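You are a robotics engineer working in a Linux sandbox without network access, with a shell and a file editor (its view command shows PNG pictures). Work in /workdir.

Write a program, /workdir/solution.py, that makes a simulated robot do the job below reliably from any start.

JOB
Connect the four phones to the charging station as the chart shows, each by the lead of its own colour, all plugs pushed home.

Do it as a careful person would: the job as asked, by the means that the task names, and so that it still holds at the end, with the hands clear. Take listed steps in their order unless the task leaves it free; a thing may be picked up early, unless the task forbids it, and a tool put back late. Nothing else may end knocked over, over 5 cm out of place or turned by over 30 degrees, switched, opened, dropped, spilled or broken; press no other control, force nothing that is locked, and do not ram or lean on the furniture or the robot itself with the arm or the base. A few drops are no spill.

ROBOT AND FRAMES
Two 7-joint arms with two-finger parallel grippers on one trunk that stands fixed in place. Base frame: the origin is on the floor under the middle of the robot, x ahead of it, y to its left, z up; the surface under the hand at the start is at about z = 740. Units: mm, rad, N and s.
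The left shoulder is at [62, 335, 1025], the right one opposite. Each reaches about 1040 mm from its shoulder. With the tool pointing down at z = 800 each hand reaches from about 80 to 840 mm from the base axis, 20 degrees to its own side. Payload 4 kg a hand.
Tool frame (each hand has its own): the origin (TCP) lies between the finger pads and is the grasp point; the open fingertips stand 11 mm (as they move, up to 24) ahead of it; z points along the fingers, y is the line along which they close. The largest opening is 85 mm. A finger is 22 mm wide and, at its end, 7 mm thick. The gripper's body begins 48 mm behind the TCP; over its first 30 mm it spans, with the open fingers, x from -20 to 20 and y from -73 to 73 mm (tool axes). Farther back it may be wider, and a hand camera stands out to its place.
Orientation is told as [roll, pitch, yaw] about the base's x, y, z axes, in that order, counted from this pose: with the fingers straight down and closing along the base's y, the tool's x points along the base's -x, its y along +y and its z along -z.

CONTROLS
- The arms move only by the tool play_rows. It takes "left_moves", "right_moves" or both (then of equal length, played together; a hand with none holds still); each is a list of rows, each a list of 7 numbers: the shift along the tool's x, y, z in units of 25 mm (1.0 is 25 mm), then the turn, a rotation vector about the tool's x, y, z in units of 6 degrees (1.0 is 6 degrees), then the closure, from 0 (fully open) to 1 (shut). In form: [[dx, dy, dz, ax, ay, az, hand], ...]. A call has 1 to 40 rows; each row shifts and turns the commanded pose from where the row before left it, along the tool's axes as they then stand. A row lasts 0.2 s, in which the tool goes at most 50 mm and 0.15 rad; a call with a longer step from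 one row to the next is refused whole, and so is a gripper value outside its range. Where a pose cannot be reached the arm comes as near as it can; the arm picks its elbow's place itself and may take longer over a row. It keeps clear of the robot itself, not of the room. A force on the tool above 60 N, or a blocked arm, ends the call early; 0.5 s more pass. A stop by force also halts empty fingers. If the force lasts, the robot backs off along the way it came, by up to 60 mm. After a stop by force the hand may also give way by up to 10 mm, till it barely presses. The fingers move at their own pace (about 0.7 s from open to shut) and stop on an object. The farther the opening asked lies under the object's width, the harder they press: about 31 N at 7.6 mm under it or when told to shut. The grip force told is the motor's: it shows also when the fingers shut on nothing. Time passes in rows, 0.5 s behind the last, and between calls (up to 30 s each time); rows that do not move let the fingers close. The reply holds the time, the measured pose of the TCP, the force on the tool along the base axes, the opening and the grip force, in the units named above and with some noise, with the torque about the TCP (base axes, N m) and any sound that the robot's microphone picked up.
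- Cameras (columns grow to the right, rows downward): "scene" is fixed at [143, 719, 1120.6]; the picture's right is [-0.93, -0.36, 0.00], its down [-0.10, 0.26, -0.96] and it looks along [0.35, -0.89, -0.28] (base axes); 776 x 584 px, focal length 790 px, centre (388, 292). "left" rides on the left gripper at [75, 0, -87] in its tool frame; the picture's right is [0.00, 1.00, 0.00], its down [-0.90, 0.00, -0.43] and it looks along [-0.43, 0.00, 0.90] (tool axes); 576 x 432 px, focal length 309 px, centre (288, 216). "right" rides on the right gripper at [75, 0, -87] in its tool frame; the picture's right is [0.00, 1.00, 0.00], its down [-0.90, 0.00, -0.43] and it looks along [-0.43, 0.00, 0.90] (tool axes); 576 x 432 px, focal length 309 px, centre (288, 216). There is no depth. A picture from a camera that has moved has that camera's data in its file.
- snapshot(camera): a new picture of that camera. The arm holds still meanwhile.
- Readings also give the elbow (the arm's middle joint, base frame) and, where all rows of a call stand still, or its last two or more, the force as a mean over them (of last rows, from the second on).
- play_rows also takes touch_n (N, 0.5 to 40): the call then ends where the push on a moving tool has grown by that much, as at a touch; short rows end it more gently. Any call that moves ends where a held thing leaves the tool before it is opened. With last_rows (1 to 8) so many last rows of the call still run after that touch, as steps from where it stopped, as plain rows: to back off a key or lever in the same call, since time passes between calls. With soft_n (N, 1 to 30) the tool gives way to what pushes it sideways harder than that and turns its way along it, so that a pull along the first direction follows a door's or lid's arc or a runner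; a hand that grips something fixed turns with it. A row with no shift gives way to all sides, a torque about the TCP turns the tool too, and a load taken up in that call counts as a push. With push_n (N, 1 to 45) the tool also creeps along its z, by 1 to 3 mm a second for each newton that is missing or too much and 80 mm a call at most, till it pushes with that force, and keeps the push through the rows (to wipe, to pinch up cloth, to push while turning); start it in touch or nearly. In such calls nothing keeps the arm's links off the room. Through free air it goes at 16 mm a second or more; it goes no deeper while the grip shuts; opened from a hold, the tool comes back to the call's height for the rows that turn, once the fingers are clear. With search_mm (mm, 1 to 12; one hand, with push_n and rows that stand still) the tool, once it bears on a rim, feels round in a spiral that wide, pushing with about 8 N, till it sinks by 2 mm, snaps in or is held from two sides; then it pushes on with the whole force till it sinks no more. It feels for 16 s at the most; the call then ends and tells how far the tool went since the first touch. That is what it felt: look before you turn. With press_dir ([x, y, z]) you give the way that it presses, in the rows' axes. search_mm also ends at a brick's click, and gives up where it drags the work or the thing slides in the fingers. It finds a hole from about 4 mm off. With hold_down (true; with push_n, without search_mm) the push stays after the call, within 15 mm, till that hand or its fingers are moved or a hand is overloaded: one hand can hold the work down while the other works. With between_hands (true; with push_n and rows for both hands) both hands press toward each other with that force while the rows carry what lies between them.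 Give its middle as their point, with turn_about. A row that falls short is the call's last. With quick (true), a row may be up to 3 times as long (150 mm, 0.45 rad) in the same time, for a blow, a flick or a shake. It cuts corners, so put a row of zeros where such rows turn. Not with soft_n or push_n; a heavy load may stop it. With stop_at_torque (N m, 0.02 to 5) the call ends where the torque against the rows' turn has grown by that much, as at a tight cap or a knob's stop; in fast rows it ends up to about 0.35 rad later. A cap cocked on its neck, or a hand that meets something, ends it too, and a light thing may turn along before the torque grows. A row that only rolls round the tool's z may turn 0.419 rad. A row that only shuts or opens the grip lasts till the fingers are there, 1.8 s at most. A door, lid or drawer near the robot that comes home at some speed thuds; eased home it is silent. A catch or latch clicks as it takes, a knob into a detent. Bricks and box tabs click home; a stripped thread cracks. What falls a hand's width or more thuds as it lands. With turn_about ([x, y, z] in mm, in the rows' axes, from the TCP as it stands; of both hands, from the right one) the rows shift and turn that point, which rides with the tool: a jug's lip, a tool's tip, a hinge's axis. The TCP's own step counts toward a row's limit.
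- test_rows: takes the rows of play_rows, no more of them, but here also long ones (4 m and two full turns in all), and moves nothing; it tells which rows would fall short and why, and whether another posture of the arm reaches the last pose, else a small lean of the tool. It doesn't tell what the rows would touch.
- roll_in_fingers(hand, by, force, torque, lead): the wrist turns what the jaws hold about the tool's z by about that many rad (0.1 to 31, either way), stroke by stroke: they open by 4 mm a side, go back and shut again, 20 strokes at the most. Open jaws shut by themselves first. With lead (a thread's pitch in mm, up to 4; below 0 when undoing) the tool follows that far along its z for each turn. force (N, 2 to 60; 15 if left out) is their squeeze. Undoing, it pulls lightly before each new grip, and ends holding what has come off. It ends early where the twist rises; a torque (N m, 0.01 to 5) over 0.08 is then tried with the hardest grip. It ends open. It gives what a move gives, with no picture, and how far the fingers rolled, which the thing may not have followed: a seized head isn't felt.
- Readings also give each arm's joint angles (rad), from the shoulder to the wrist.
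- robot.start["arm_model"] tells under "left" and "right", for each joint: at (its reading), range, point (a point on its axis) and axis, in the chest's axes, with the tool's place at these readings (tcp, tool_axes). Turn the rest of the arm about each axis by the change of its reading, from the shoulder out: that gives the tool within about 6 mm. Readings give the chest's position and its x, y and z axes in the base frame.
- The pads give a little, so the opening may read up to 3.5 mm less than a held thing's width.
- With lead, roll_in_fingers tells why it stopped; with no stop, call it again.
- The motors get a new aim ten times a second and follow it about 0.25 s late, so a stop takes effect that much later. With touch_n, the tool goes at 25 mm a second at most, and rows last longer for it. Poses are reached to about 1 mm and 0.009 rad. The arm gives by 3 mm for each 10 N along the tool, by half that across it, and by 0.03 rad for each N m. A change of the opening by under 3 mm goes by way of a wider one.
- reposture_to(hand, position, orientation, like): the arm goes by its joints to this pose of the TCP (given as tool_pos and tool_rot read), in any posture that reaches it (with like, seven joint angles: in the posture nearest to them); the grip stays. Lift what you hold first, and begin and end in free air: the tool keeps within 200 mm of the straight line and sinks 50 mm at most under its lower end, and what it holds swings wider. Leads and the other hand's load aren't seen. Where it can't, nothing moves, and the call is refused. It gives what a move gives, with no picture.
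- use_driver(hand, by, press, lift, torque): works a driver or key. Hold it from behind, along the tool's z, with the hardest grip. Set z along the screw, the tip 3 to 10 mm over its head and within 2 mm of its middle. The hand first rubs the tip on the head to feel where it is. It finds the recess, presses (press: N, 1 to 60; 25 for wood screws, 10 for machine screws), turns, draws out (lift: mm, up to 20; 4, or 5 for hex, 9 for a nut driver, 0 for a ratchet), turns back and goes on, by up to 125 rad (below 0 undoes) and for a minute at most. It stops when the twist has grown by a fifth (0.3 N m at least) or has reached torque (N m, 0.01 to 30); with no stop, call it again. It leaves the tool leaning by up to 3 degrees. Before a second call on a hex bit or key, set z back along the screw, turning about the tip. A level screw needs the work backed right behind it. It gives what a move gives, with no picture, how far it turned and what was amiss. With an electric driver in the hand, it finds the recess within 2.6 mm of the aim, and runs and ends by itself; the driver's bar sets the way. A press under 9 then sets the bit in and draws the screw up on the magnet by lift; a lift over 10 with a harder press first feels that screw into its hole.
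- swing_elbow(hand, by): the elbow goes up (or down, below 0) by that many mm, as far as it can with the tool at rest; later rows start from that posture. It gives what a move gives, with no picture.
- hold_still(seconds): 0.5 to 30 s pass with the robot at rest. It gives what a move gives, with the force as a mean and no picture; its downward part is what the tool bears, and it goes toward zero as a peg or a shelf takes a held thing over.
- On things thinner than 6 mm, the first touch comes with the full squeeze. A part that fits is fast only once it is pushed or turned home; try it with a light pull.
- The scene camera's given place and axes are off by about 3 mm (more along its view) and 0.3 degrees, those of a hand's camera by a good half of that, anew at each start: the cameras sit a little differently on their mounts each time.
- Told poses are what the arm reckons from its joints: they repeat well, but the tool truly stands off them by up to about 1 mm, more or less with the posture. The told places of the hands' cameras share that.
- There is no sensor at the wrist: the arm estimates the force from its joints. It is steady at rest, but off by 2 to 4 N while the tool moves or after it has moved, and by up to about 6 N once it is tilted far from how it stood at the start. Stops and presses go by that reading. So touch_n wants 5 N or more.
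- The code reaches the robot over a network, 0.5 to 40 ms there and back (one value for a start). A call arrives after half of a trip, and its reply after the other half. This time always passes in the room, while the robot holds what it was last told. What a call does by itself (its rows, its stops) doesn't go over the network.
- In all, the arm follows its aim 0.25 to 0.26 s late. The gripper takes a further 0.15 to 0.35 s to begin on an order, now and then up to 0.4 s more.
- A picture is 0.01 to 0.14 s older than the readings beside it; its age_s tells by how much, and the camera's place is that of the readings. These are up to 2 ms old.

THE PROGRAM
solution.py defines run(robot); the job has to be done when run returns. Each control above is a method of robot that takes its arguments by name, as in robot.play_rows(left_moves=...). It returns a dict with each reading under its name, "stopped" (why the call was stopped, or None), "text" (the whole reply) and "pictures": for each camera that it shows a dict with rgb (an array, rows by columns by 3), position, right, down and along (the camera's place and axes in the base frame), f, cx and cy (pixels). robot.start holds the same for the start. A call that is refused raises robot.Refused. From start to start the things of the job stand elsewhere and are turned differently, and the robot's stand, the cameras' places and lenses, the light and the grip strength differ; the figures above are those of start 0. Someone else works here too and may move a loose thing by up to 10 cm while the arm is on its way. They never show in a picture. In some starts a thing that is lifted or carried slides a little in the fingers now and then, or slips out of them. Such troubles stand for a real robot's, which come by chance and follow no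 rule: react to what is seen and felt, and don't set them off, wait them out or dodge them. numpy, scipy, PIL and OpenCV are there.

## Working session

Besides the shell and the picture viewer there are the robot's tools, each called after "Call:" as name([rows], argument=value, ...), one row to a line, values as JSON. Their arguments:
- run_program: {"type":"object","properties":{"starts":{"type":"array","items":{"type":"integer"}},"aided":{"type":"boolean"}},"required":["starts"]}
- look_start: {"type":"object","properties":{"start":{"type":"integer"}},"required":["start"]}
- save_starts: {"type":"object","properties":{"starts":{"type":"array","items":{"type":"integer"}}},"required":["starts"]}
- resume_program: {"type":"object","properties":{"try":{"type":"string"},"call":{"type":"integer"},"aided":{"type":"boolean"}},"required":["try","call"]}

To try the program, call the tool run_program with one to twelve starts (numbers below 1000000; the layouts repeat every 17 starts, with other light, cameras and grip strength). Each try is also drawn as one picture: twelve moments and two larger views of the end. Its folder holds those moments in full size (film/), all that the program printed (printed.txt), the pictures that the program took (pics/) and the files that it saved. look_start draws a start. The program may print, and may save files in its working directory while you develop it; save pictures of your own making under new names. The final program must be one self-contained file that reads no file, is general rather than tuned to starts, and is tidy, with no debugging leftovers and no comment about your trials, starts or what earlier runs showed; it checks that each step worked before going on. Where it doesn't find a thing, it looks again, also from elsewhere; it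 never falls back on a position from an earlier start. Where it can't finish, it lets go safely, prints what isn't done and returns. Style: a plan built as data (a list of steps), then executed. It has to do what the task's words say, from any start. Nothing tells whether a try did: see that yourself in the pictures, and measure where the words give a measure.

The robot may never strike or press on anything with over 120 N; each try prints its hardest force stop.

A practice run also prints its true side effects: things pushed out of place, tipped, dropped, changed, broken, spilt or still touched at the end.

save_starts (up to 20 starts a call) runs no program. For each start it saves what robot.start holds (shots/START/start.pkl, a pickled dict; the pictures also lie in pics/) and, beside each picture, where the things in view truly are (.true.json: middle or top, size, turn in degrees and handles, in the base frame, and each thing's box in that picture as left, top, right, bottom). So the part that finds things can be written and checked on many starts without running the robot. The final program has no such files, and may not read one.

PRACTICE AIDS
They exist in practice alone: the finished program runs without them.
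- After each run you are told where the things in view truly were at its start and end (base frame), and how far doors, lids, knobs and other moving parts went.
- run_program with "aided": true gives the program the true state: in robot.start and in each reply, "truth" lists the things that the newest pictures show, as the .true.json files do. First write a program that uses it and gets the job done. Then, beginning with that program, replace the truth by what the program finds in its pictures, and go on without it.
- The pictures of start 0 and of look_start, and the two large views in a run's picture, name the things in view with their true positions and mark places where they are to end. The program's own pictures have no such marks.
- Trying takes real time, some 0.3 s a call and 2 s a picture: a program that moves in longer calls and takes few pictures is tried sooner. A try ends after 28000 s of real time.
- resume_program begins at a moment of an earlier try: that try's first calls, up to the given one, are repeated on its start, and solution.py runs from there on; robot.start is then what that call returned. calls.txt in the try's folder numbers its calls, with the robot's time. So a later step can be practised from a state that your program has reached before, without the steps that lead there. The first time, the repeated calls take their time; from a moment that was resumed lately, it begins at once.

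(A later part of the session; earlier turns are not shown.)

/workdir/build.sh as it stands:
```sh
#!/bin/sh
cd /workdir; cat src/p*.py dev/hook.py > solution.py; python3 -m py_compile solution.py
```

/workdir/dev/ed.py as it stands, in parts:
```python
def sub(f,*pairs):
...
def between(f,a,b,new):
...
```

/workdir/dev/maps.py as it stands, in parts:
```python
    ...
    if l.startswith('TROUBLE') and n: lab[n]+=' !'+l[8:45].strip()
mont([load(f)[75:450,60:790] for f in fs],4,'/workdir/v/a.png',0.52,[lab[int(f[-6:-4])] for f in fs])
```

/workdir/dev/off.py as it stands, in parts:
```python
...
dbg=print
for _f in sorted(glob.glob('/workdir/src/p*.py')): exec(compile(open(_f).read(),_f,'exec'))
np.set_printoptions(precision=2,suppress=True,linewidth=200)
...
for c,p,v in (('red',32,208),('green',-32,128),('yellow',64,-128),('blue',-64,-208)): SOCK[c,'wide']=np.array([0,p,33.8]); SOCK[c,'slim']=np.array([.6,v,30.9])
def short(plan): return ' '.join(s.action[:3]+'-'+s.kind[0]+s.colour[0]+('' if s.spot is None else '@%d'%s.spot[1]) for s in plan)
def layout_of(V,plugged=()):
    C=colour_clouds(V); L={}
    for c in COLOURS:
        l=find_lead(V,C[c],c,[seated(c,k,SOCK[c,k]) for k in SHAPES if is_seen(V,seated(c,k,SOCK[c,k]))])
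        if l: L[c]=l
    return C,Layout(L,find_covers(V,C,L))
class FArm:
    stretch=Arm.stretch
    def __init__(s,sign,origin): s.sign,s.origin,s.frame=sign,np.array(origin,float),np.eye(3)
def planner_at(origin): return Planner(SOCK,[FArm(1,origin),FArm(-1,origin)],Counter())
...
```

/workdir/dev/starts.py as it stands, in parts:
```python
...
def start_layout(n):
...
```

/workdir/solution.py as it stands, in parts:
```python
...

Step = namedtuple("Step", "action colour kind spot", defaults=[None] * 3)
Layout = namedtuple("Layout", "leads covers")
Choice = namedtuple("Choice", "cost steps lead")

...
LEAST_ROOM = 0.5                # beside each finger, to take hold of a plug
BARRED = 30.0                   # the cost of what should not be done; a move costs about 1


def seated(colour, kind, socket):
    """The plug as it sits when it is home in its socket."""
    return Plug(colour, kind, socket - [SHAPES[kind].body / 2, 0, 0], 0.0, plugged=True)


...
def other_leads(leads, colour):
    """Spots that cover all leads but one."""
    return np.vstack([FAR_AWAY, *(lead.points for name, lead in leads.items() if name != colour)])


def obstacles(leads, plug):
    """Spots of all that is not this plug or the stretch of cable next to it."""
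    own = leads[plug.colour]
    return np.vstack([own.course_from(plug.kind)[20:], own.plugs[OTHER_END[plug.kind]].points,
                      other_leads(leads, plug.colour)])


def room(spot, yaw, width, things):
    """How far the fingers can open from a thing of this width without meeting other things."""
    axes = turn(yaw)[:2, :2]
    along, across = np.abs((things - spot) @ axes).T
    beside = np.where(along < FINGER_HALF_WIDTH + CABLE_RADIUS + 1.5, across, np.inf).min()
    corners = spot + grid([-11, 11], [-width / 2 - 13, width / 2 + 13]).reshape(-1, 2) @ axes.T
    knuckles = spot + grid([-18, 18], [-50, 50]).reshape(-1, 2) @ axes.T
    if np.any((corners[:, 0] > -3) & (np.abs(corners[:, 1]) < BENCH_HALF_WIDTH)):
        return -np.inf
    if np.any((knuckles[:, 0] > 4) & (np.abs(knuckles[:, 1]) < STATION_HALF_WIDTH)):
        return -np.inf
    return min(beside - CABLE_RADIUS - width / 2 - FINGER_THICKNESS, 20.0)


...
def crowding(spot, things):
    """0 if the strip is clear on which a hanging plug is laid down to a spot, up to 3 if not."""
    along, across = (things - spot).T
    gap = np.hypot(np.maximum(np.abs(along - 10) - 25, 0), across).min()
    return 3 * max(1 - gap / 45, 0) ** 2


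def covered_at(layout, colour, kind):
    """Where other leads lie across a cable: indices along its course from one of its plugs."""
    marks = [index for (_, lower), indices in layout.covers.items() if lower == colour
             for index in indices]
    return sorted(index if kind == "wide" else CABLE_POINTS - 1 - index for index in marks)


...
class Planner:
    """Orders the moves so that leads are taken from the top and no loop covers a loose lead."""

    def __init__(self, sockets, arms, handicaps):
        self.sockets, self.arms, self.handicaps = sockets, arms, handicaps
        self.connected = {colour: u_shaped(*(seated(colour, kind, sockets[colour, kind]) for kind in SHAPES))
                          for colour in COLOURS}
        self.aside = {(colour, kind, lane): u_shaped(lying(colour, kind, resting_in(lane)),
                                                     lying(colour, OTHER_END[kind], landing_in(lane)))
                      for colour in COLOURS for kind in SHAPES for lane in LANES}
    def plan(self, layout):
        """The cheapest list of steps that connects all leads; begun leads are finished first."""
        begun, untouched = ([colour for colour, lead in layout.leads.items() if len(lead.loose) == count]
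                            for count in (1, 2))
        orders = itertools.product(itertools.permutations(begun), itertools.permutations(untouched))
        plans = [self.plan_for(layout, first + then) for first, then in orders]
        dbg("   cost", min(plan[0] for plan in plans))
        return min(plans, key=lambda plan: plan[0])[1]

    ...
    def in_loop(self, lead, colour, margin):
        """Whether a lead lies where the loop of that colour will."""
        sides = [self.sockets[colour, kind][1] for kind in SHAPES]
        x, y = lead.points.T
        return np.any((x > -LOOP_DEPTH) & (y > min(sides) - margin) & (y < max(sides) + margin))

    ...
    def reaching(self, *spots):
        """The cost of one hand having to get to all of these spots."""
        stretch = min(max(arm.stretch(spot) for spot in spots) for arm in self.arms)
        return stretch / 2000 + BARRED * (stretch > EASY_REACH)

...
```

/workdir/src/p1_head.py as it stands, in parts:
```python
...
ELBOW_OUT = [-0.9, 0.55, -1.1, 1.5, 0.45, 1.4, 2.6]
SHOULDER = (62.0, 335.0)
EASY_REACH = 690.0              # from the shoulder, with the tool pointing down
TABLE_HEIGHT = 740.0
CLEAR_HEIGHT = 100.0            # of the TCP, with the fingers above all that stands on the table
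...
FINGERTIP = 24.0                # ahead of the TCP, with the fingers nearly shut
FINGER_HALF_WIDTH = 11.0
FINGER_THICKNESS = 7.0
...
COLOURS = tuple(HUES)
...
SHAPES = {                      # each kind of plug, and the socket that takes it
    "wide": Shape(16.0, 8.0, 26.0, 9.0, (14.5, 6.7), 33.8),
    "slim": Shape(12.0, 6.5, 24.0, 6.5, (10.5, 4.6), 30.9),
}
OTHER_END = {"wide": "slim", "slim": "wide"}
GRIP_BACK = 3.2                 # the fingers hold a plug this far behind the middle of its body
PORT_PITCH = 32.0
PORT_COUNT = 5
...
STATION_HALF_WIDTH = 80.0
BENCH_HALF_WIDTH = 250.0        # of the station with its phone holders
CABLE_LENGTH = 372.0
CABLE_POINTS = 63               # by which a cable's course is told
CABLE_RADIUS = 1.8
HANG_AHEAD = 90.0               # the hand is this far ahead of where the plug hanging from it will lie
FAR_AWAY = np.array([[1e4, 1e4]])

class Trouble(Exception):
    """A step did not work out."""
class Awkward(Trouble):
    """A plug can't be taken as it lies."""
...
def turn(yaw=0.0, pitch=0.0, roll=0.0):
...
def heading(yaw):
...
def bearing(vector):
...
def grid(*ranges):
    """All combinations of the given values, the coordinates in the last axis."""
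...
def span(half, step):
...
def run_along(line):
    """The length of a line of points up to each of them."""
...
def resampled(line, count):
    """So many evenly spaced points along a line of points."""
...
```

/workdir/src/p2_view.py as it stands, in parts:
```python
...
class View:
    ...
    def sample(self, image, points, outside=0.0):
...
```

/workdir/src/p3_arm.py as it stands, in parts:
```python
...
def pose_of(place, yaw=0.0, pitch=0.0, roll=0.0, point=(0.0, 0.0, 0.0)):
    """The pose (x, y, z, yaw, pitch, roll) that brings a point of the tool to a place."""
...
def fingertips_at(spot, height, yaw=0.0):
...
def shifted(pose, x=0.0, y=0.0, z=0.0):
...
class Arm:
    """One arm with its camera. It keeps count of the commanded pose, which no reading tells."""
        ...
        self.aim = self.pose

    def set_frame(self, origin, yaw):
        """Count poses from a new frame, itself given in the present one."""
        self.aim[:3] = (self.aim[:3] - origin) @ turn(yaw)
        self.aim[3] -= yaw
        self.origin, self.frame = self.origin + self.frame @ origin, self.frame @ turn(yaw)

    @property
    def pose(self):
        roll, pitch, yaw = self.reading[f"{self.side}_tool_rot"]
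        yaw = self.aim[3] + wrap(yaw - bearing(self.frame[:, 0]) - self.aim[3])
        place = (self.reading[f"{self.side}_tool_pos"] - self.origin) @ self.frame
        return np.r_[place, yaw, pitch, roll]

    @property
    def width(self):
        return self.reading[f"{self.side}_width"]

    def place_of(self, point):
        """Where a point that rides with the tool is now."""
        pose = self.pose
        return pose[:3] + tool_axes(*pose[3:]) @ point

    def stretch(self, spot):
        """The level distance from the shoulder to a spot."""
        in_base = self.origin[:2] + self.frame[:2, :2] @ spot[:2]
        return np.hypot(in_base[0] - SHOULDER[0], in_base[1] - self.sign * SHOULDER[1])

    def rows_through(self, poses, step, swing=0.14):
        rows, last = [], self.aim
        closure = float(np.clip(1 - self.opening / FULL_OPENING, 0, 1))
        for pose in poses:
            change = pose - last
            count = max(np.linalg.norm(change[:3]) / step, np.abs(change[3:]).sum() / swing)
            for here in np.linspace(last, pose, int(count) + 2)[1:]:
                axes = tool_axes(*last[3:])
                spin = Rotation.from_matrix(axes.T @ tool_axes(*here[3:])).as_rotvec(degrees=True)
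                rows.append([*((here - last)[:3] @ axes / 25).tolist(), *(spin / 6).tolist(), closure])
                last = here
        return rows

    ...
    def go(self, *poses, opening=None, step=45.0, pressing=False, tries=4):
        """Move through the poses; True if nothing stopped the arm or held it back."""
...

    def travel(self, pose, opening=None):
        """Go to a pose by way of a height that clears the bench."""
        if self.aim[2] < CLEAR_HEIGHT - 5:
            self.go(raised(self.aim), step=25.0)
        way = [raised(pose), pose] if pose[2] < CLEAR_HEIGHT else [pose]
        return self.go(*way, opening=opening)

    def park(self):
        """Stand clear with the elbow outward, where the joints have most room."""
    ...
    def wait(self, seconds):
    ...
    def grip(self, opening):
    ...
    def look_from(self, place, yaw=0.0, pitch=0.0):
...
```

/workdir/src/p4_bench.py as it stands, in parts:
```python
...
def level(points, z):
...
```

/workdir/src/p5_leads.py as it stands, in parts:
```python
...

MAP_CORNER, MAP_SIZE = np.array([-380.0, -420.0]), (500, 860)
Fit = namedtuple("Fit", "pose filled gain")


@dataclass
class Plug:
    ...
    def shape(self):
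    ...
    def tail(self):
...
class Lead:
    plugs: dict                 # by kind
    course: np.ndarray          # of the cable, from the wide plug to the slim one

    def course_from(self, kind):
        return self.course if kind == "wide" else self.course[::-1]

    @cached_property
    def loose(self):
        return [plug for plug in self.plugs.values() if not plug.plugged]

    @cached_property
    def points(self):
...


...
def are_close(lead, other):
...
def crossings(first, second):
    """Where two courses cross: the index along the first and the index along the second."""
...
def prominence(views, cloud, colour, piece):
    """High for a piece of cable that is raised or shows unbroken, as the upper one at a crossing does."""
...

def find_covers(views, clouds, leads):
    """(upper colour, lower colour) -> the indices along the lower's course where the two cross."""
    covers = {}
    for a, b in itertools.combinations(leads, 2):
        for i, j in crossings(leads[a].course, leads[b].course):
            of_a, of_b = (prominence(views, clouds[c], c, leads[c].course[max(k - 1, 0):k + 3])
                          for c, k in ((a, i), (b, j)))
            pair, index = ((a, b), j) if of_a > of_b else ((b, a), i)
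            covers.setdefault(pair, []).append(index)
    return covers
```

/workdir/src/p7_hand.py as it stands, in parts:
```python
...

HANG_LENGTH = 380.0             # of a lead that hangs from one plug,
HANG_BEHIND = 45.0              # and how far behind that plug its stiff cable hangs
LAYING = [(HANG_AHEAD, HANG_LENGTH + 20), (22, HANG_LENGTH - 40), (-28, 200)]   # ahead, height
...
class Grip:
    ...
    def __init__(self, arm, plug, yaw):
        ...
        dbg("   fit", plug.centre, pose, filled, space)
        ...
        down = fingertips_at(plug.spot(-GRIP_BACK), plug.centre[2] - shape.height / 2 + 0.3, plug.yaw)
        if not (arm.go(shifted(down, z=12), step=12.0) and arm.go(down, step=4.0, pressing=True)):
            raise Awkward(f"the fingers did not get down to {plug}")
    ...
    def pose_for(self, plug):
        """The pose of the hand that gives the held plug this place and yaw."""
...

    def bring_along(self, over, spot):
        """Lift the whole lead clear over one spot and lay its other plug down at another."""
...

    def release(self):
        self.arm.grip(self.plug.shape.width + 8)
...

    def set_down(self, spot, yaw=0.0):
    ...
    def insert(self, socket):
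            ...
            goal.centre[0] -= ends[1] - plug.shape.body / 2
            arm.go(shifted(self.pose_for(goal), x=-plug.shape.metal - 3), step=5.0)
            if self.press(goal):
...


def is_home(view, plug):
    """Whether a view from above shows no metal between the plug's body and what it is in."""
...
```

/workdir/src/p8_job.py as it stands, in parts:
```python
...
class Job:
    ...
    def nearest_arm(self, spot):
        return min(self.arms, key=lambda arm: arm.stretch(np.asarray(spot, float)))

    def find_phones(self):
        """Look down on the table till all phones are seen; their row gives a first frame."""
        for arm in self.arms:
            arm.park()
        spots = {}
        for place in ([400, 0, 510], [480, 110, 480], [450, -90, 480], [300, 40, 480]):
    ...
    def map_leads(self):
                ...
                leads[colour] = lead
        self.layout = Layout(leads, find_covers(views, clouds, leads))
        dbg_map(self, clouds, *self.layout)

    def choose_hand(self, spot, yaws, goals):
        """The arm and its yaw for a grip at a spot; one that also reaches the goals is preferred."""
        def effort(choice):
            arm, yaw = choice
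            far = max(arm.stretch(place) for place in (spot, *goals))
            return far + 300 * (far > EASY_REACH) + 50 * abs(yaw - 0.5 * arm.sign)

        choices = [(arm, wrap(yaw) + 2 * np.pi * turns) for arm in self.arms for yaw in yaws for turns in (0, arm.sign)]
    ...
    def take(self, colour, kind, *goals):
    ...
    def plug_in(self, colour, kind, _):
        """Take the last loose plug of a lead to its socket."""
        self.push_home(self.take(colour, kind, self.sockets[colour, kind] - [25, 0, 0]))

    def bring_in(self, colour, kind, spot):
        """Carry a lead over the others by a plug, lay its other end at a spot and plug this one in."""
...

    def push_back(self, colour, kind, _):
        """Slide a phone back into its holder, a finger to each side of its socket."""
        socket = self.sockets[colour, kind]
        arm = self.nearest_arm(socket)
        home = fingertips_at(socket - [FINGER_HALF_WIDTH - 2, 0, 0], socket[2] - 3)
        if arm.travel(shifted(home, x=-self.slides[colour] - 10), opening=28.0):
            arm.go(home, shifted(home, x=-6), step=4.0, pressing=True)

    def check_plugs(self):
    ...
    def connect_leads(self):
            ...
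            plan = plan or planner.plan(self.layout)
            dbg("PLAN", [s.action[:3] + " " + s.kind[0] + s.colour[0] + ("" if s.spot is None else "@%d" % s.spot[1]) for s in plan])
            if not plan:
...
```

View /workdir/v/a.png

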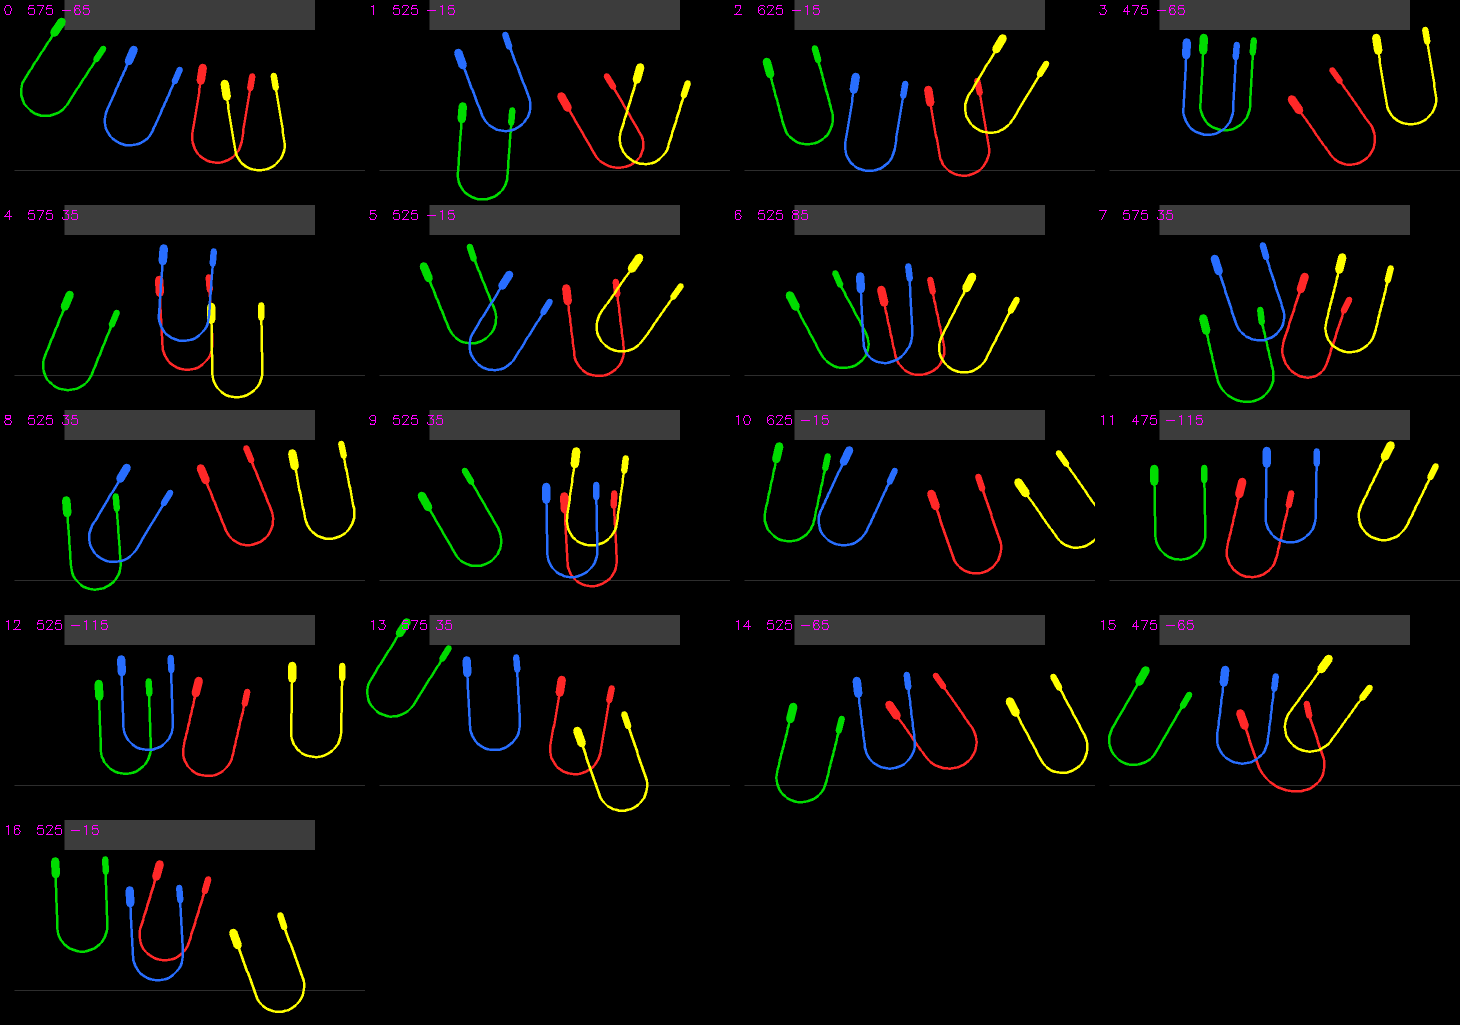

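```bash
cd /workdir && cp -r src old/src_015 && cat > src/p6_plan.py <<'EOF'
# ---------------------------------------------------------------- planning

Step = namedtuple("Step", "action colour kind spot", defaults=[None] * 3)
Layout = namedtuple("Layout", "leads covers")
Choice = namedtuple("Choice", "cost steps lead")
Pinch = namedtuple("Pinch", "spot yaw length space")

LANES = np.arange(-258.0, 295.0, 22.0)      # across the mat, where a lead can be laid
LANDING = -90.0                 # how far from the station its plugs then lie
LOOP_DEPTH = 170.0              # a connected lead's loop reaches this far from the station
SPREAD = (30.0, 235.0)          # a lead lies still with its wide plug so far left of its slim one
LEAST_ROOM = 0.5                # beside each finger, to take hold of something
BARRED = 30.0                   # the cost of what should not be done; a move costs about 1


def seated(colour, kind, socket):
    """The plug as it sits when it is home in its socket."""
    return Plug(colour, kind, socket - [SHAPES[kind].body / 2, 0, 0], 0.0, plugged=True)


def lying(colour, kind, spot, yaw=0.0):
    return Plug(colour, kind, np.r_[spot, SHAPES[kind].height / 2], yaw)


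def u_shaped(*plugs):
    """The lead whose cable runs in one smooth bend between two plugs."""
    plugs = {plug.kind: plug for plug in plugs}
    wide, slim, t = plugs["wide"], plugs["slim"], np.linspace(0, 1, 40)[:, None]
    chord = wide.tail + (slim.tail - wide.tail) * t ** 2 * (3 - 2 * t)
    bulge = -t * (1 - t) * ((1 - t) * heading(wide.yaw) + t * heading(slim.yaw))
    curve = min((chord + size * bulge for size in range(400, 780, 20)),
                key=lambda line: abs(run_along(line)[-1] - CABLE_LENGTH))
    return Lead(plugs, resampled(curve, CABLE_POINTS))


@cache
def laid_in(lane, colour):
    """The lead as it comes to lie in a lane."""
    return u_shaped(*(lying(colour, kind, [LANDING, lane + 32 * side], -0.25 * side)
                      for kind, side in SIDE_OF.items()))


def other_leads(leads, colour):
    """Spots that cover all leads but one."""
    return np.vstack([FAR_AWAY, *(lead.points for name, lead in leads.items() if name != colour)])


def obstacles(leads, plug):
    """Spots of all that is not this plug or the stretch of cable next to it."""
    own = leads[plug.colour]
    return np.vstack([own.course_from(plug.kind)[20:], own.plugs[OTHER_END[plug.kind]].points,
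                      other_leads(leads, plug.colour)])


def room(spot, yaw, width, things):
    """How far the fingers can open from a thing of this width without meeting other things."""
    forward, sideways = heading(yaw), heading(yaw + np.pi / 2)
    fingers = FINGER_HALF_WIDTH * np.abs(forward) + (width / 2 + 13) * np.abs(sideways)
    knuckles = 18 * np.abs(forward) + 50 * np.abs(sideways)
    x, y = spot[0], abs(spot[1])
    if (x + fingers[0] > -3 and y - fingers[1] < BENCH_HALF_WIDTH
            or x + knuckles[0] > 4 and y - knuckles[1] < STATION_HALF_WIDTH
            or x + knuckles[0] > -45 and y + knuckles[1] > MAT_HALF_WIDTH):
        return -np.inf
    level_with = np.abs((things - spot) @ forward) < FINGER_HALF_WIDTH + CABLE_RADIUS + 1.5
    beside = np.abs((things[level_with] - spot) @ sideways).min(initial=np.inf)
    return min(beside - CABLE_RADIUS - width / 2 - FINGER_THICKNESS, 20.0)


def room_round(plug, things):
    return room(plug.spot(-GRIP_BACK), plug.yaw, plug.shape.width, things)


def crowding(spot, things):
    """0 if the strip is clear on which a hanging plug is laid down to a spot, up to 3 if not."""
    along, across = (things - spot[:2]).T
    gap = np.hypot(np.maximum(np.abs(along) - 20, 0), across).min()
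    return 3 * max(1 - gap / 45, 0) ** 2


def covered_at(layout, colour, kind="wide"):
    """Where other leads lie across a cable: indices along its course from one of its plugs."""
    marks = [cover.index for cover in layout.covers if cover.lower == colour]
    return sorted(index if kind == "wide" else CABLE_POINTS - 1 - index for index in marks)


def lying_on(layout, colours):
    """The unconnected leads that lie on any of these, directly or not."""
    found = set()
    for _ in layout.leads:
        found |= {cover.upper for cover in layout.covers
                  if cover.lower in found | set(colours) and layout.leads[cover.upper].free}
    return found


def on_top(layout, lead):
    """The layout after a lead has been lifted off the others and laid down anew."""
    covers = [cover for cover in layout.covers if lead.colour not in (cover.upper, cover.lower)]
    covers += [Cover(lead.colour, name, CABLE_POINTS // 2) for name, other in layout.leads.items()
               if name != lead.colour and lead.free and are_close(lead, other)]
    return Layout({**layout.leads, lead.colour: lead}, covers)


def best_pinch(layout, colour, kind, wanted, leeway):
    """The roomiest place to pinch a cable, near an index along its course from one of its plugs."""
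    course, things = layout.leads[colour].course_from(kind), other_leads(layout.leads, colour)

    def pinch_at(index):
        spot, yaw = course[index], bearing(course[index - 2] - course[index + 2])
        rest = course[np.abs(np.arange(CABLE_POINTS) - index) > 8]
        space = room(spot, yaw, 2 * CABLE_RADIUS, np.vstack([rest, things]))
        length = CABLE_LENGTH * index / (CABLE_POINTS - 1) + 20
        return Pinch(spot, yaw, length, min(space, spot[0] + MAT_DEPTH))

    pinches = {index: pinch_at(index) for index in range(max(wanted - leeway, 3), wanted + leeway + 1)}
    ease = {index: min(pinch.space, 6) + 5 * min(pinch.space - 2, 0) - 0.7 * abs(index - wanted)
            for index, pinch in pinches.items()}
    return pinches[max(ease, key=ease.get)]


def middle_pinch(layout, colour):
    return best_pinch(layout, colour, "wide", CABLE_POINTS // 2, 5)


class Planner:
    """Orders the moves so that leads are taken from the top and no loop covers a loose lead."""

    def __init__(self, sockets, arms, handicaps):
        self.sockets, self.arms, self.handicaps = sockets, arms, handicaps
        self.connected = {colour: u_shaped(*(seated(colour, kind, sockets[colour, kind]) for kind in SHAPES))
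                          for colour in COLOURS}
        self.seen = {}

    def plan(self, layout):
        """The cheapest list of steps that connects all leads; begun leads are finished first."""
        self.seen = layout.leads
        free = [colour for colour, lead in layout.leads.items() if lead.free]
        begun = [colour for colour, lead in layout.leads.items() if len(lead.loose) == 1]
        orders = itertools.product(itertools.permutations(begun), itertools.permutations(free))
        best = cheapest(self.plan_for(layout, first + then) for first, then in orders)
        dbg("   cost", best.cost, [cover[:3] for cover in layout.covers])
        if not best.steps or best.steps[0].action != "move_lead":
            return best.steps
        unweaving = cheapest(choice for colour in free for choice in self.ways_to_unweave(layout, colour))
        if unweaving.cost < BARRED:
            return unweaving.steps + best.steps
        _, colour, _, spot = best.steps[0]
        if self.pinching(layout, colour)(spot) >= BARRED:
            nearing = cheapest(self.ways_to_bring_near(layout, colour, spot))
            if nearing.cost < BARRED:
                return nearing.steps + best.steps
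        return best.steps

    def plan_for(self, layout, order):
        cost, steps = 0.0, []
        while order:
            blocking = self.in_the_way(layout, order) if len(steps) < 18 else []
            if blocking:
                colour = min(blocking, key=lambda name: len(lying_on(layout, [name])))
                choice = cheapest(self.ways_aside(layout, colour, order, blocking))
            else:
                choice, order = cheapest(self.ways_in(layout, order[0])), order[1:]
            cost, steps, layout = cost + choice.cost, steps + choice.steps, on_top(layout, choice.lead)
        return Choice(cost, steps, None)

    def in_loop(self, lead, colour, margin):
        """Whether a lead lies where the loop of that colour will."""
        first, second = (self.sockets[colour, kind][1] for kind in SHAPES)
        size = np.array([LOOP_DEPTH, abs(first - second) / 2]) + margin
        return np.sum(((lead.points - [0, (first + second) / 2]) / size) ** 4, axis=1).min() < 1

    def in_the_way(self, layout, order):
        """The leads that have to be laid aside before the first of the order is connected."""
        first, later = order[0], [name for name in order[1:] if layout.leads[name].free]
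        inside = [name for name in later if self.in_loop(layout.leads[name], first, 10)]
        blocking = lying_on(layout, [first, *inside]).union(inside)
        return [name for name in order if name in blocking]

    def reaching(self, *spots):
        """The cost of one hand having to get to all of these spots."""
        return min(arm.strain(*spots) for arm in self.arms)

    def handicap(self, lead, kind):
        """What failures have added to the cost of taking a lead as it lies now."""
        return self.handicaps[lead.colour, kind] if lead is self.seen[lead.colour] else 0.0

    def taking(self, layout, plug, goal):
        """The cost of taking hold of a plug and carrying it to a spot."""
        space = room_round(plug, obstacles(layout.leads, plug))
        cost = BARRED if space < LEAST_ROOM or plug.hidden else max(1 - space / 10, 0)
        return 1 + cost + self.handicap(layout.leads[plug.colour], plug.kind) + self.reaching(plug.centre, goal)

    def pinching(self, layout, colour):
        """The cost of lifting a lead by its middle, as a function of the spot that it goes to."""
        lead, pinch = layout.leads[colour], middle_pinch(layout, colour)
        cost = 1 + BARRED * (pinch.space < LEAST_ROOM) + self.handicap(lead, None)
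        return lambda spot: cost + self.reaching(pinch.spot, (pinch.spot + lead.ends) / 2, spot)

    def ways_to_move_lead(self, layout, colour):
        pinching, things = self.pinching(layout, colour), other_leads(layout.leads, colour)
        for lane in LANES:
            spot, laid = np.array([LANDING, lane]), laid_in(lane, colour)
            by_plugs = 2.2 + np.linalg.norm(spot - layout.leads[colour].ends) / 150
            cost = min(pinching(spot), by_plugs) + sum(crowding(plug.centre, things) for plug in laid.loose)
            yield Choice(cost, [Step("move_lead", colour, None, spot)], laid)

    def ways_to_move_plug(self, layout, plug):
        other = layout.leads[plug.colour].plugs[OTHER_END[plug.kind]]
        things = other_leads(layout.leads, plug.colour)
        for x, apart in itertools.product(np.arange(-150, -40, 15), np.arange(45, 200, 10)):
            spot = np.array([x, other.centre[1] + SIDE_OF[plug.kind] * apart])
            moved = lying(plug.colour, plug.kind, spot)
            space = room_round(moved, things)
            if space > 2 and abs(spot[1]) < MAT_HALF_WIDTH - 25:
                cost = self.taking(layout, plug, spot) + np.linalg.norm(moved.centre - plug.centre) / 300
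                yield Choice(cost + 2 / space, [Step("move_plug", plug.colour, plug.kind, spot)], u_shaped(moved, other))

    def ways_to_unweave(self, layout, colour):
        """Ways to take an end of a lead off another lead that also lies on it."""
        lead, woven = layout.leads[colour], lying_on(layout, [colour])
        courses = [layout.leads[name].course for name in woven - {colour}]

        def count(course):
            return np.array([len(crossings(course, other)) for other in courses])

        for plug in lead.loose if colour in woven else []:
            pinned = covered_at(layout, colour, plug.kind)[0]
            undone = count(lead.course_from(plug.kind)[:max(pinned - 1, 2)])
            for choice in self.ways_to_move_plug(layout, plug) if undone.any() else []:
                if np.array_equal(count(choice.lead.course), count(lead.course) - undone):
                    yield choice._replace(cost=choice.cost + pinned / 30)

    def ways_to_bring_near(self, layout, colour, spot):
        """Ways to move one plug so that the lead can then be lifted by its middle to a spot."""
        for plug in layout.leads[colour].loose:
            for choice in self.ways_to_move_plug(layout, plug):
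                pinching = self.pinching(on_top(layout, choice.lead), colour)(spot)
                remoteness = np.linalg.norm(choice.lead.ends - spot) + 3 * max(-240 - choice.lead.course[:, 0].min(), 0)
                yield choice._replace(cost=choice.cost + min(pinching, 3) + remoteness / 100)

    def ways_aside(self, layout, colour, order, blocking):
        sooner = order[:order.index(colour)]
        for cost, steps, laid in self.ways_to_move_lead(layout, colour):
            for name in sooner:
                cost += self.in_loop(laid, name, 22) * (BARRED if name == order[0] else 1.5)
            for name in order:
                if name != colour and are_close(laid, layout.leads[name]):
                    cost += BARRED if name in (order[0], *blocking) else 2.5 if name in sooner else 0.8
            yield Choice(cost, steps, laid)

    def ways_in(self, layout, colour):
        """Ways to connect a lead: as it lies, or after laying it or its loose end down anew."""
        lead, done = layout.leads[colour], self.connected[colour]
        yield from self.ways_straight_in(layout, lead)
        if lead.free:
            for cost, steps, laid in self.ways_to_move_lead(layout, colour):
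                cost += 0.8 * sum(are_close(laid, other) for other in layout.leads.values()
                                  if other.free and other is not lead)
                for choice in self.ways_straight_in(on_top(layout, laid), laid):
                    yield Choice(cost + choice.cost, steps + choice.steps, done)
            return
        kind, things = lead.loose[0].kind, other_leads(layout.leads, colour)
        for x, apart in itertools.product((-75.0, -100.0), np.arange(50, 170, 15)):
            spot = np.array([x, self.sockets[colour, OTHER_END[kind]][1] + SIDE_OF[kind] * apart])
            cost = 5 + crowding(spot, things) + self.reaching(lead.ends, spot) + abs(apart - 90) / 200
            if abs(spot[1]) < MAT_HALF_WIDTH - 25:
                yield Choice(cost, [Step("lift_end", colour, kind, spot), Step("plug_in", colour, kind)], done)

    def ways_straight_in(self, layout, lead):
        """Ways to plug a lead in as it lies, so that the end that waits is not dragged or twisted."""
        done = self.connected[lead.colour]
        for plugs in itertools.permutations(lead.loose):
            cost = 0.0
            if lead.free:
                spread = SIDE_OF[plugs[1].kind] * (plugs[1].tail[1] - done.plugs[plugs[0].kind].tail[1])
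                if not SPREAD[0] < spread < SPREAD[1]:
                    continue
                cost = 0.8 * ((spread - 125) / 100) ** 4 + 4 * bool(covered_at(layout, lead.colour))
            cost += sum(self.taking(layout, plug, done.plugs[plug.kind].tail) for plug in plugs)
            yield Choice(cost, [Step("plug_in", lead.colour, plug.kind) for plug in plugs], done)


def cheapest(choices):
    return min(choices, key=lambda choice: choice.cost, default=Choice(np.inf, [], None))


EOF
cd dev && python3 - <<'EOF'
from ed import *
S='/workdir/src/'
sub(S+'p1_head.py',
("SHOULDER = (62.0, 335.0)\nEASY_REACH = 690.0              # from the shoulder, with the tool pointing down\n",
 "SHOULDER = np.array([62.0, 335.0, 1025.0])\nEASY_REACH = (255.0, 690.0)     # level distances from the shoulder at which a hand can grip\nWRIST = 370.0                   # behind the fingertips\nWRIST_RANGE = (280.0, 700.0)    # from the shoulder\n"),
('OTHER_END = {"wide": "slim", "slim": "wide"}\n','OTHER_END = {"wide": "slim", "slim": "wide"}\nSIDE_OF = {"wide": 1, "slim": -1}   # in a lead that lies untwisted, pointing at the station\n'),
("HANG_AHEAD = 90.0               # the hand is this far ahead of where the plug hanging from it will lie\n","BARRED = 30.0                   # the cost of what should not be done; a move costs about 1\n"),
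("CABLE_LENGTH =","MAT_HALF_WIDTH, MAT_DEPTH = 325.0, 279.0    # of the clear space before them\nCABLE_LENGTH ="))
sub(S+'p6_plan.py',("BARRED = 30.0                   # the cost of what should not be done; a move costs about 1\n",""))
between(S+'p3_arm.py',"    def stretch(","    def rows_through",'''    @property
    def shoulder(self):
        return (SHOULDER * [1, self.sign, 1] - self.origin) @ self.frame

    def strain(self, *spots):
        """The cost of getting to all of these spots."""
        stretches = np.linalg.norm([spot[:2] for spot in spots] - self.shoulder[:2], axis=1)
        return stretches.max() / 2000 + BARRED * (stretches.min() < EASY_REACH[0] or stretches.max() > EASY_REACH[1])

    def leaning_to(self, spot, height, yaw):
        """The pose with the fingertips over a spot, leaning as far as the wrist's range needs."""
        away = np.r_[spot, height] - self.shoulder
        leans = span(0.35, 0.01)
        wrist = np.hypot(np.hypot(*away[:2]) - WRIST * np.sin(leans), away[2] + WRIST * np.cos(leans))
        lean = leans[np.argmin(np.abs(wrist - np.clip(wrist, *WRIST_RANGE)) + np.abs(leans))]
        forward, sideways = lean * heading(bearing(away) - yaw)
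        return pose_of([*spot, height], yaw, -forward, sideways, point=(0, 0, FINGERTIP))

''')
sub(S+'p3_arm.py',('''    def travel(''','''    def settle(self, pose):
        """Go to a pose close by, making up for how far the hand stands off its aim."""
        self.aim[:3] = self.pose[:3]
        return self.go(pose, step=6.0)

    def travel('''))
sub(S+'p5_leads.py',
("np.array([-380.0, -420.0]), (500, 860)","np.array([-380.0, -480.0]), (500, 940)"),
('Fit = namedtuple("Fit", "pose filled gain")\n','Fit = namedtuple("Fit", "pose filled gain")\nCover = namedtuple("Cover", "upper lower index certainty", defaults=[1.0])\n'),
('''    @cached_property
    def points(self):
        return np.vstack([self.course''','''    @property
    def colour(self):
        return self.plugs["wide"].colour

    @property
    def free(self):
        return len(self.loose) == 2

    @cached_property
    def ends(self):
        """The spot amid its loose plugs."""
        return np.mean([plug.tail for plug in self.loose], axis=0)

    @cached_property
    def points(self):
        return np.vstack([self.course'''))
between(S+'p5_leads.py',"def find_covers",None,'''def find_covers(views, clouds, leads):
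    """Each place where one cable lies across another; the index is along the lower one's course."""
    covers = []
    for a, b in itertools.combinations(leads, 2):
        for i, j in crossings(leads[a].course, leads[b].course) if leads[a].free or leads[b].free else []:
            of_a, of_b = (prominence(views, clouds[c], c, leads[c].course[max(k - 1, 0):k + 3])
                          for c, k in ((a, i), (b, j)))
            covers.append(Cover(a, b, j, of_a - of_b) if of_a > of_b else Cover(b, a, i, of_b - of_a))
    return covers


''')
between(S+'p7_hand.py',"HANG_LENGTH","PROBES",'''LAYING = [(10, 230), (0, 175), (-40, 140), (-100, 80), (-135, 6)]   # of a lead's middle: ahead of its plugs, height
CARRYING = 285.0                # the height of its middle on the way there
''')
between(S+'p7_hand.py',"    def bring_along","    def release","")
sub(S+'p7_hand.py',("arm.go(shifted(self.pose_for(goal), x=-plug.shape.metal - 3), step=5.0)","arm.settle(shifted(self.pose_for(goal), x=-plug.shape.metal - 3))"),
("arm.go(shifted(down, z=12), step=12.0) and","arm.settle(shifted(down, z=12)) and"),
("def is_home(",'''def pinch_cable(arm, colour, spot, yaw):
    """Look where exactly the cable runs at a spot, and shut the fingertips on it."""
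    view, offsets = arm.look_from([*spot, 187], yaw), span(6, 0.25)
    patch = spot + grid(span(8, 1), offsets) @ turn(yaw)[:2, :2].T
    shown = view.sample(view.strength[COLOURS.index(colour)], level(patch, CABLE_RADIUS))
    if np.mean(shown.max(axis=1) > 0.45) < 0.6:
        raise Trouble(f"the {colour} cable is not where it was")
    offset = np.average(offsets, weights=shown.mean(axis=0) ** 2)
    down = fingertips_at(spot + offset * heading(yaw + np.pi / 2), 0.3, yaw)
    if not (arm.travel(shifted(down, z=30), opening=12.0) and arm.settle(shifted(down, z=12))
            and arm.go(down, step=4.0, pressing=True)):
        raise Awkward(f"the fingers did not get down to the {colour} cable")
    arm.grip(0.0)
    dbg("   pinch", spot, yaw, offset, arm.width)
    if not 1.0 < arm.width < 5.0:
        arm.grip(arm.width + 10)
        raise Awkward(f"the fingers missed the {colour} cable")


def carry_cable(arm, waypoints, step):
    """Take a pinched cable through waypoints: spot, height and yaw."""
    arm.go(*(arm.leaning_to(*waypoint) for waypoint in waypoints), step=step)
    if arm.width < 1.0:
        raise Trouble("a cable slipped out of the fingers")


def is_home('''))
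between(S+'p8_job.py',"    def bring_in","    def push_back",'''    def move_plug(self, colour, kind, spot):
        self.take(colour, kind, spot).set_down(spot)

    def move_lead(self, colour, _, spot):
        """Lift a lead by its middle over the others, and lay it down with its plugs round a spot."""
        ends, pinch = self.layout.leads[colour].ends, middle_pinch(self.layout, colour)
        arm, yaw = self.choose_hand(pinch.spot, [pinch.yaw, pinch.yaw + np.pi], [(pinch.spot + ends) / 2, spot])
        wide_left = np.pi / 2 * np.sign(np.cos(yaw - pinch.yaw))
        turned = arm.sign * (arm.sign * wide_left % (2 * np.pi))
        pinch_cable(arm, colour, pinch.spot, yaw)
        hoist = [(pinch.spot + share * (ends - pinch.spot), height, yaw)
                 for share, height in ((0.1, 60), (0.3, 120), (0.6, 170), (0.75, 215), (0.75, CARRYING))]
        laying = [(spot + [x, 0], height, turned) for x, height in LAYING]
        carry_cable(arm, hoist, 8.0)
        carry_cable(arm, [(spot - [15, 0], CARRYING, turned), laying[0]], 12.0)
        arm.wait(2.0)
        carry_cable(arm, laying[1:], 8.0)
        arm.grip(14.0)
        self.forgive(colour)

    def lift_end(self, colour, kind, spot):
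        """Lift a plug that can't be taken as it lies by its cable, and lay it down at a spot."""
        close_covers = [index for index in covered_at(self.layout, colour, kind) if index < 14]
        ends = self.layout.leads[colour].ends
        pinch = best_pinch(self.layout, colour, kind, 5 + max([2, *close_covers]), 15)
        arm, yaw = self.choose_hand(pinch.spot, [pinch.yaw, pinch.yaw + np.pi], [spot])
        turned = arm.sign * np.clip(arm.sign * (yaw - bearing(ends - pinch.spot)), -0.6, 4.8)
        pinch_cable(arm, colour, pinch.spot, yaw)
        over, last, length = 0.7 * ends + 0.3 * pinch.spot, spot - [0.85 * pinch.length - 15, 0], pinch.length
        carry_cable(arm, [(over, 0.8 * length, yaw), (over, length + 60, yaw), (spot + [15, 0], length + 60, turned)], 8.0)
        carry_cable(arm, [(spot + [15, 0], length - 10, turned), ((spot + last) / 2, 0.6 * length, turned), (last, 4, turned)], 8.0)
        arm.grip(14.0)
        self.forgive(colour)

    def forgive(self, colour):
        """What failed with a lead may work now that it lies anew."""
        for kind in (*SHAPES, None):
            self.handicaps[colour, kind] = 0

''')
sub(S+'p8_job.py',("arm.stretch(np.asarray(spot, float))","arm.strain(spot)"),
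('''            far = max(arm.stretch(place) for place in (spot, *goals))
            return far + 300 * (far > EASY_REACH) + 50 * abs(yaw - 0.5 * arm.sign)
''','''            return arm.strain(spot, *goals) + abs(yaw - 0.9 * arm.sign) / 40
'''),
('"""Take the last loose plug of a lead to its socket."""\n        ',''),
('''        self.layout = Layout(leads, find_covers(views, clouds, leads))
''','''        for cover in find_covers(views, clouds, leads):
            if cover.certainty < 0.4:
                spot = leads[cover.lower].course[cover.index]
                views.append(self.sole_arm(spot).look_from([*spot, 170], pitch=0.3))
        self.layout = Layout(leads, find_covers(views, clouds, leads))
        dbg("   covers", [(c.upper, c.lower, int(c.index), round(float(c.certainty), 2)) for c in self.layout.covers])
        self.park()
'''),
('''    def find_phones(self):''','''    def park(self, but=None):
        for arm in self.arms:
            if arm is not but:
                arm.park()

    def sole_arm(self, spot):
        """The arm that is nearest to a spot, with the other one out of its way."""
        arm = self.nearest_arm(spot)
        self.park(but=arm)
        return arm

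    def find_phones(self):'''),
('''        for arm in self.arms:
            arm.park()
        spots = {}''','''        self.park()
        spots = {}'''),
('''            arm = self.nearest_arm(socket)
            for other in self.arms:
                if other is not arm:
                    other.park()
''','''            arm = self.sole_arm(socket)
'''),
('''dbg("PLAN", [s.action[:3] + " " + s.kind[0] + s.colour[0] + ("" if s.spot is None else "@%d" % s.spot[1]) for s in plan])''','dbg_plan(plan)'))
open('hook.py','a').write('''
def short(plan): return [dict(move_lead='LEAD',move_plug='hop',plug_in='in',lift_end='lift',push_back='push')[s.action]+'-'+(s.kind or ' ')[0].strip()+s.colour[0]+('' if s.spot is None else '@%d'%s.spot[1]) for s in plan]
def dbg_plan(plan): dbg('PLAN',short(plan))
''')
between('off.py',"def short","def layout_of","""def short(plan): return ' '.join(dict(move_lead='LEAD',move_plug='hop',plug_in='in',lift_end='lift',push_back='push')[s.action]+'-'+(s.kind or ' ')[0].strip()+s.colour[0]+('' if s.spot is None else '@%d'%s.spot[1]) for s in plan)
""")
sub('off.py',("    stretch=Arm.stretch\n","    strain=Arm.strain; shoulder=Arm.shoulder\n"))
sub('maps.py',("[75:450,60:790]","[75:470,60:880]"),("0.52","0.46"))
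EOF
cat > t.py <<'EOF'
from starts import *
import time,off
for n in range(17):
    o,L,T=start_layout(n); cov=[]
    for a,b in itertools.combinations(L,2):
        for i,j in crossings(L[a].course,L[b].course): cov.append(Cover(b,a,int(i)))
    off.dbg=lambda *a: print(round(a[1],1),end=' ')
    t=time.time(); p=planner_at(o).plan(Layout(L,cov)); print(n,short(p),'%.1fs'%(time.time()-t))
EOF
python3 t.py
```

```text
27.2 0 LEAD-y@-258 LEAD-r@-126 LEAD-b@-236 LEAD-g@226 in-sg in-wg in-wr in-sr LEAD-b@270 LEAD-y@-104 in-sy in-wy LEAD-b@-214 in-wb in-sb 1.7s
21.5 1 LEAD-y@292 LEAD-b@-258 LEAD-r@182 LEAD-y@-38 in-sy in-wy LEAD-r@292 in-sg in-wg in-wb in-sb in-sr in-wr 1.8s
23.9 2 LEAD-y@-258 LEAD-b@-214 LEAD-g@292 in-wr in-sr LEAD-b@138 LEAD-y@-60 in-sy in-wy LEAD-b@-214 in-wb in-sb in-sg in-wg 2.6s
19.4 3 LEAD-r@292 LEAD-b@-104 in-sg in-wg in-sr in-wr LEAD-y@50 in-sb in-wb in-wy in-sy 2.0s
18.6 4 hop-sg@89 LEAD-g@270 LEAD-y@-126 LEAD-b@-258 in-wr in-sr in-sg in-wg in-sy in-wy in-wb in-sb 2.2s
22.8 5 LEAD-y@-258 LEAD-b@-214 LEAD-g@292 in-wr in-sr in-sg in-wg LEAD-b@292 LEAD-y@-104 in-sy in-wy LEAD-b@-214 in-wb in-sb 1.5s
21.7 6 LEAD-y@-258 LEAD-b@-126 LEAD-g@270 in-wr in-sr LEAD-b@138 LEAD-y@-60 in-sy in-wy LEAD-b@-214 in-wb in-sb in-sg in-wg 1.4s
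26.8 7 LEAD-b@270 LEAD-y@-258 LEAD-r@-126 LEAD-g@160 in-sg in-wg in-wr in-sr LEAD-b@-104 in-sb in-wb LEAD-y@-126 in-sy in-wy 1.9s
22.5 8 LEAD-b@-236 LEAD-g@270 in-wr in-sr LEAD-b@-126 LEAD-y@116 in-sb in-wb LEAD-y@-60 in-sy in-wy in-sg in-wg 1.3s
19.0 9 LEAD-b@-258 LEAD-y@-214 LEAD-g@292 in-wr in-sr LEAD-y@-60 in-sy in-wy in-wb in-sb in-sg in-wg 1.8s
23.0 10 LEAD-b@-258 LEAD-g@292 in-wr in-sr LEAD-b@-104 LEAD-y@116 in-sb in-wb LEAD-y@-60 in-sy in-wy in-sg in-wg 2.0s
20.8 11 LEAD-b@-82 LEAD-g@292 in-wr in-sr LEAD-y@116 in-sb in-wb LEAD-y@-60 in-sy in-wy in-sg in-wg 1.9s
17.5 12 LEAD-r@-104 LEAD-b@270 in-sg in-wg in-wr in-sr LEAD-y@-104 in-sy in-wy LEAD-b@-214 in-wb in-sb 1.9s
25.0 13 hop-sy@-244 LEAD-y@-192 LEAD-b@-236 LEAD-g@270 in-wr in-sr LEAD-b@138 LEAD-y@-60 in-sy in-wy LEAD-b@-214 in-wb in-sb in-sg in-wg 2.4s
24.6 14 hop-sg@91 LEAD-g@270 LEAD-b@-192 in-wr in-sr in-sg in-wg LEAD-b@292 LEAD-y@-104 in-sy in-wy LEAD-b@-214 in-wb in-sb 2.4s
20.6 15 LEAD-b@-258 LEAD-y@-148 LEAD-g@270 in-wr in-sr LEAD-y@116 in-wb in-sb LEAD-y@-60 in-sy in-wy in-sg in-wg 1.4s
18.7 16 LEAD-g@292 LEAD-b@-258 in-wr in-sr in-sg in-wg LEAD-b@292 in-sy in-wy LEAD-b@-214 in-wb in-sb 1.7s
```

```bash
cd /workdir && sh build.sh && python3 -m pyflakes solution.py 2>/dev/null | head; python3 -c "import ast;ast.parse(open('solution.py').read())"
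```

```text
(no output)
```

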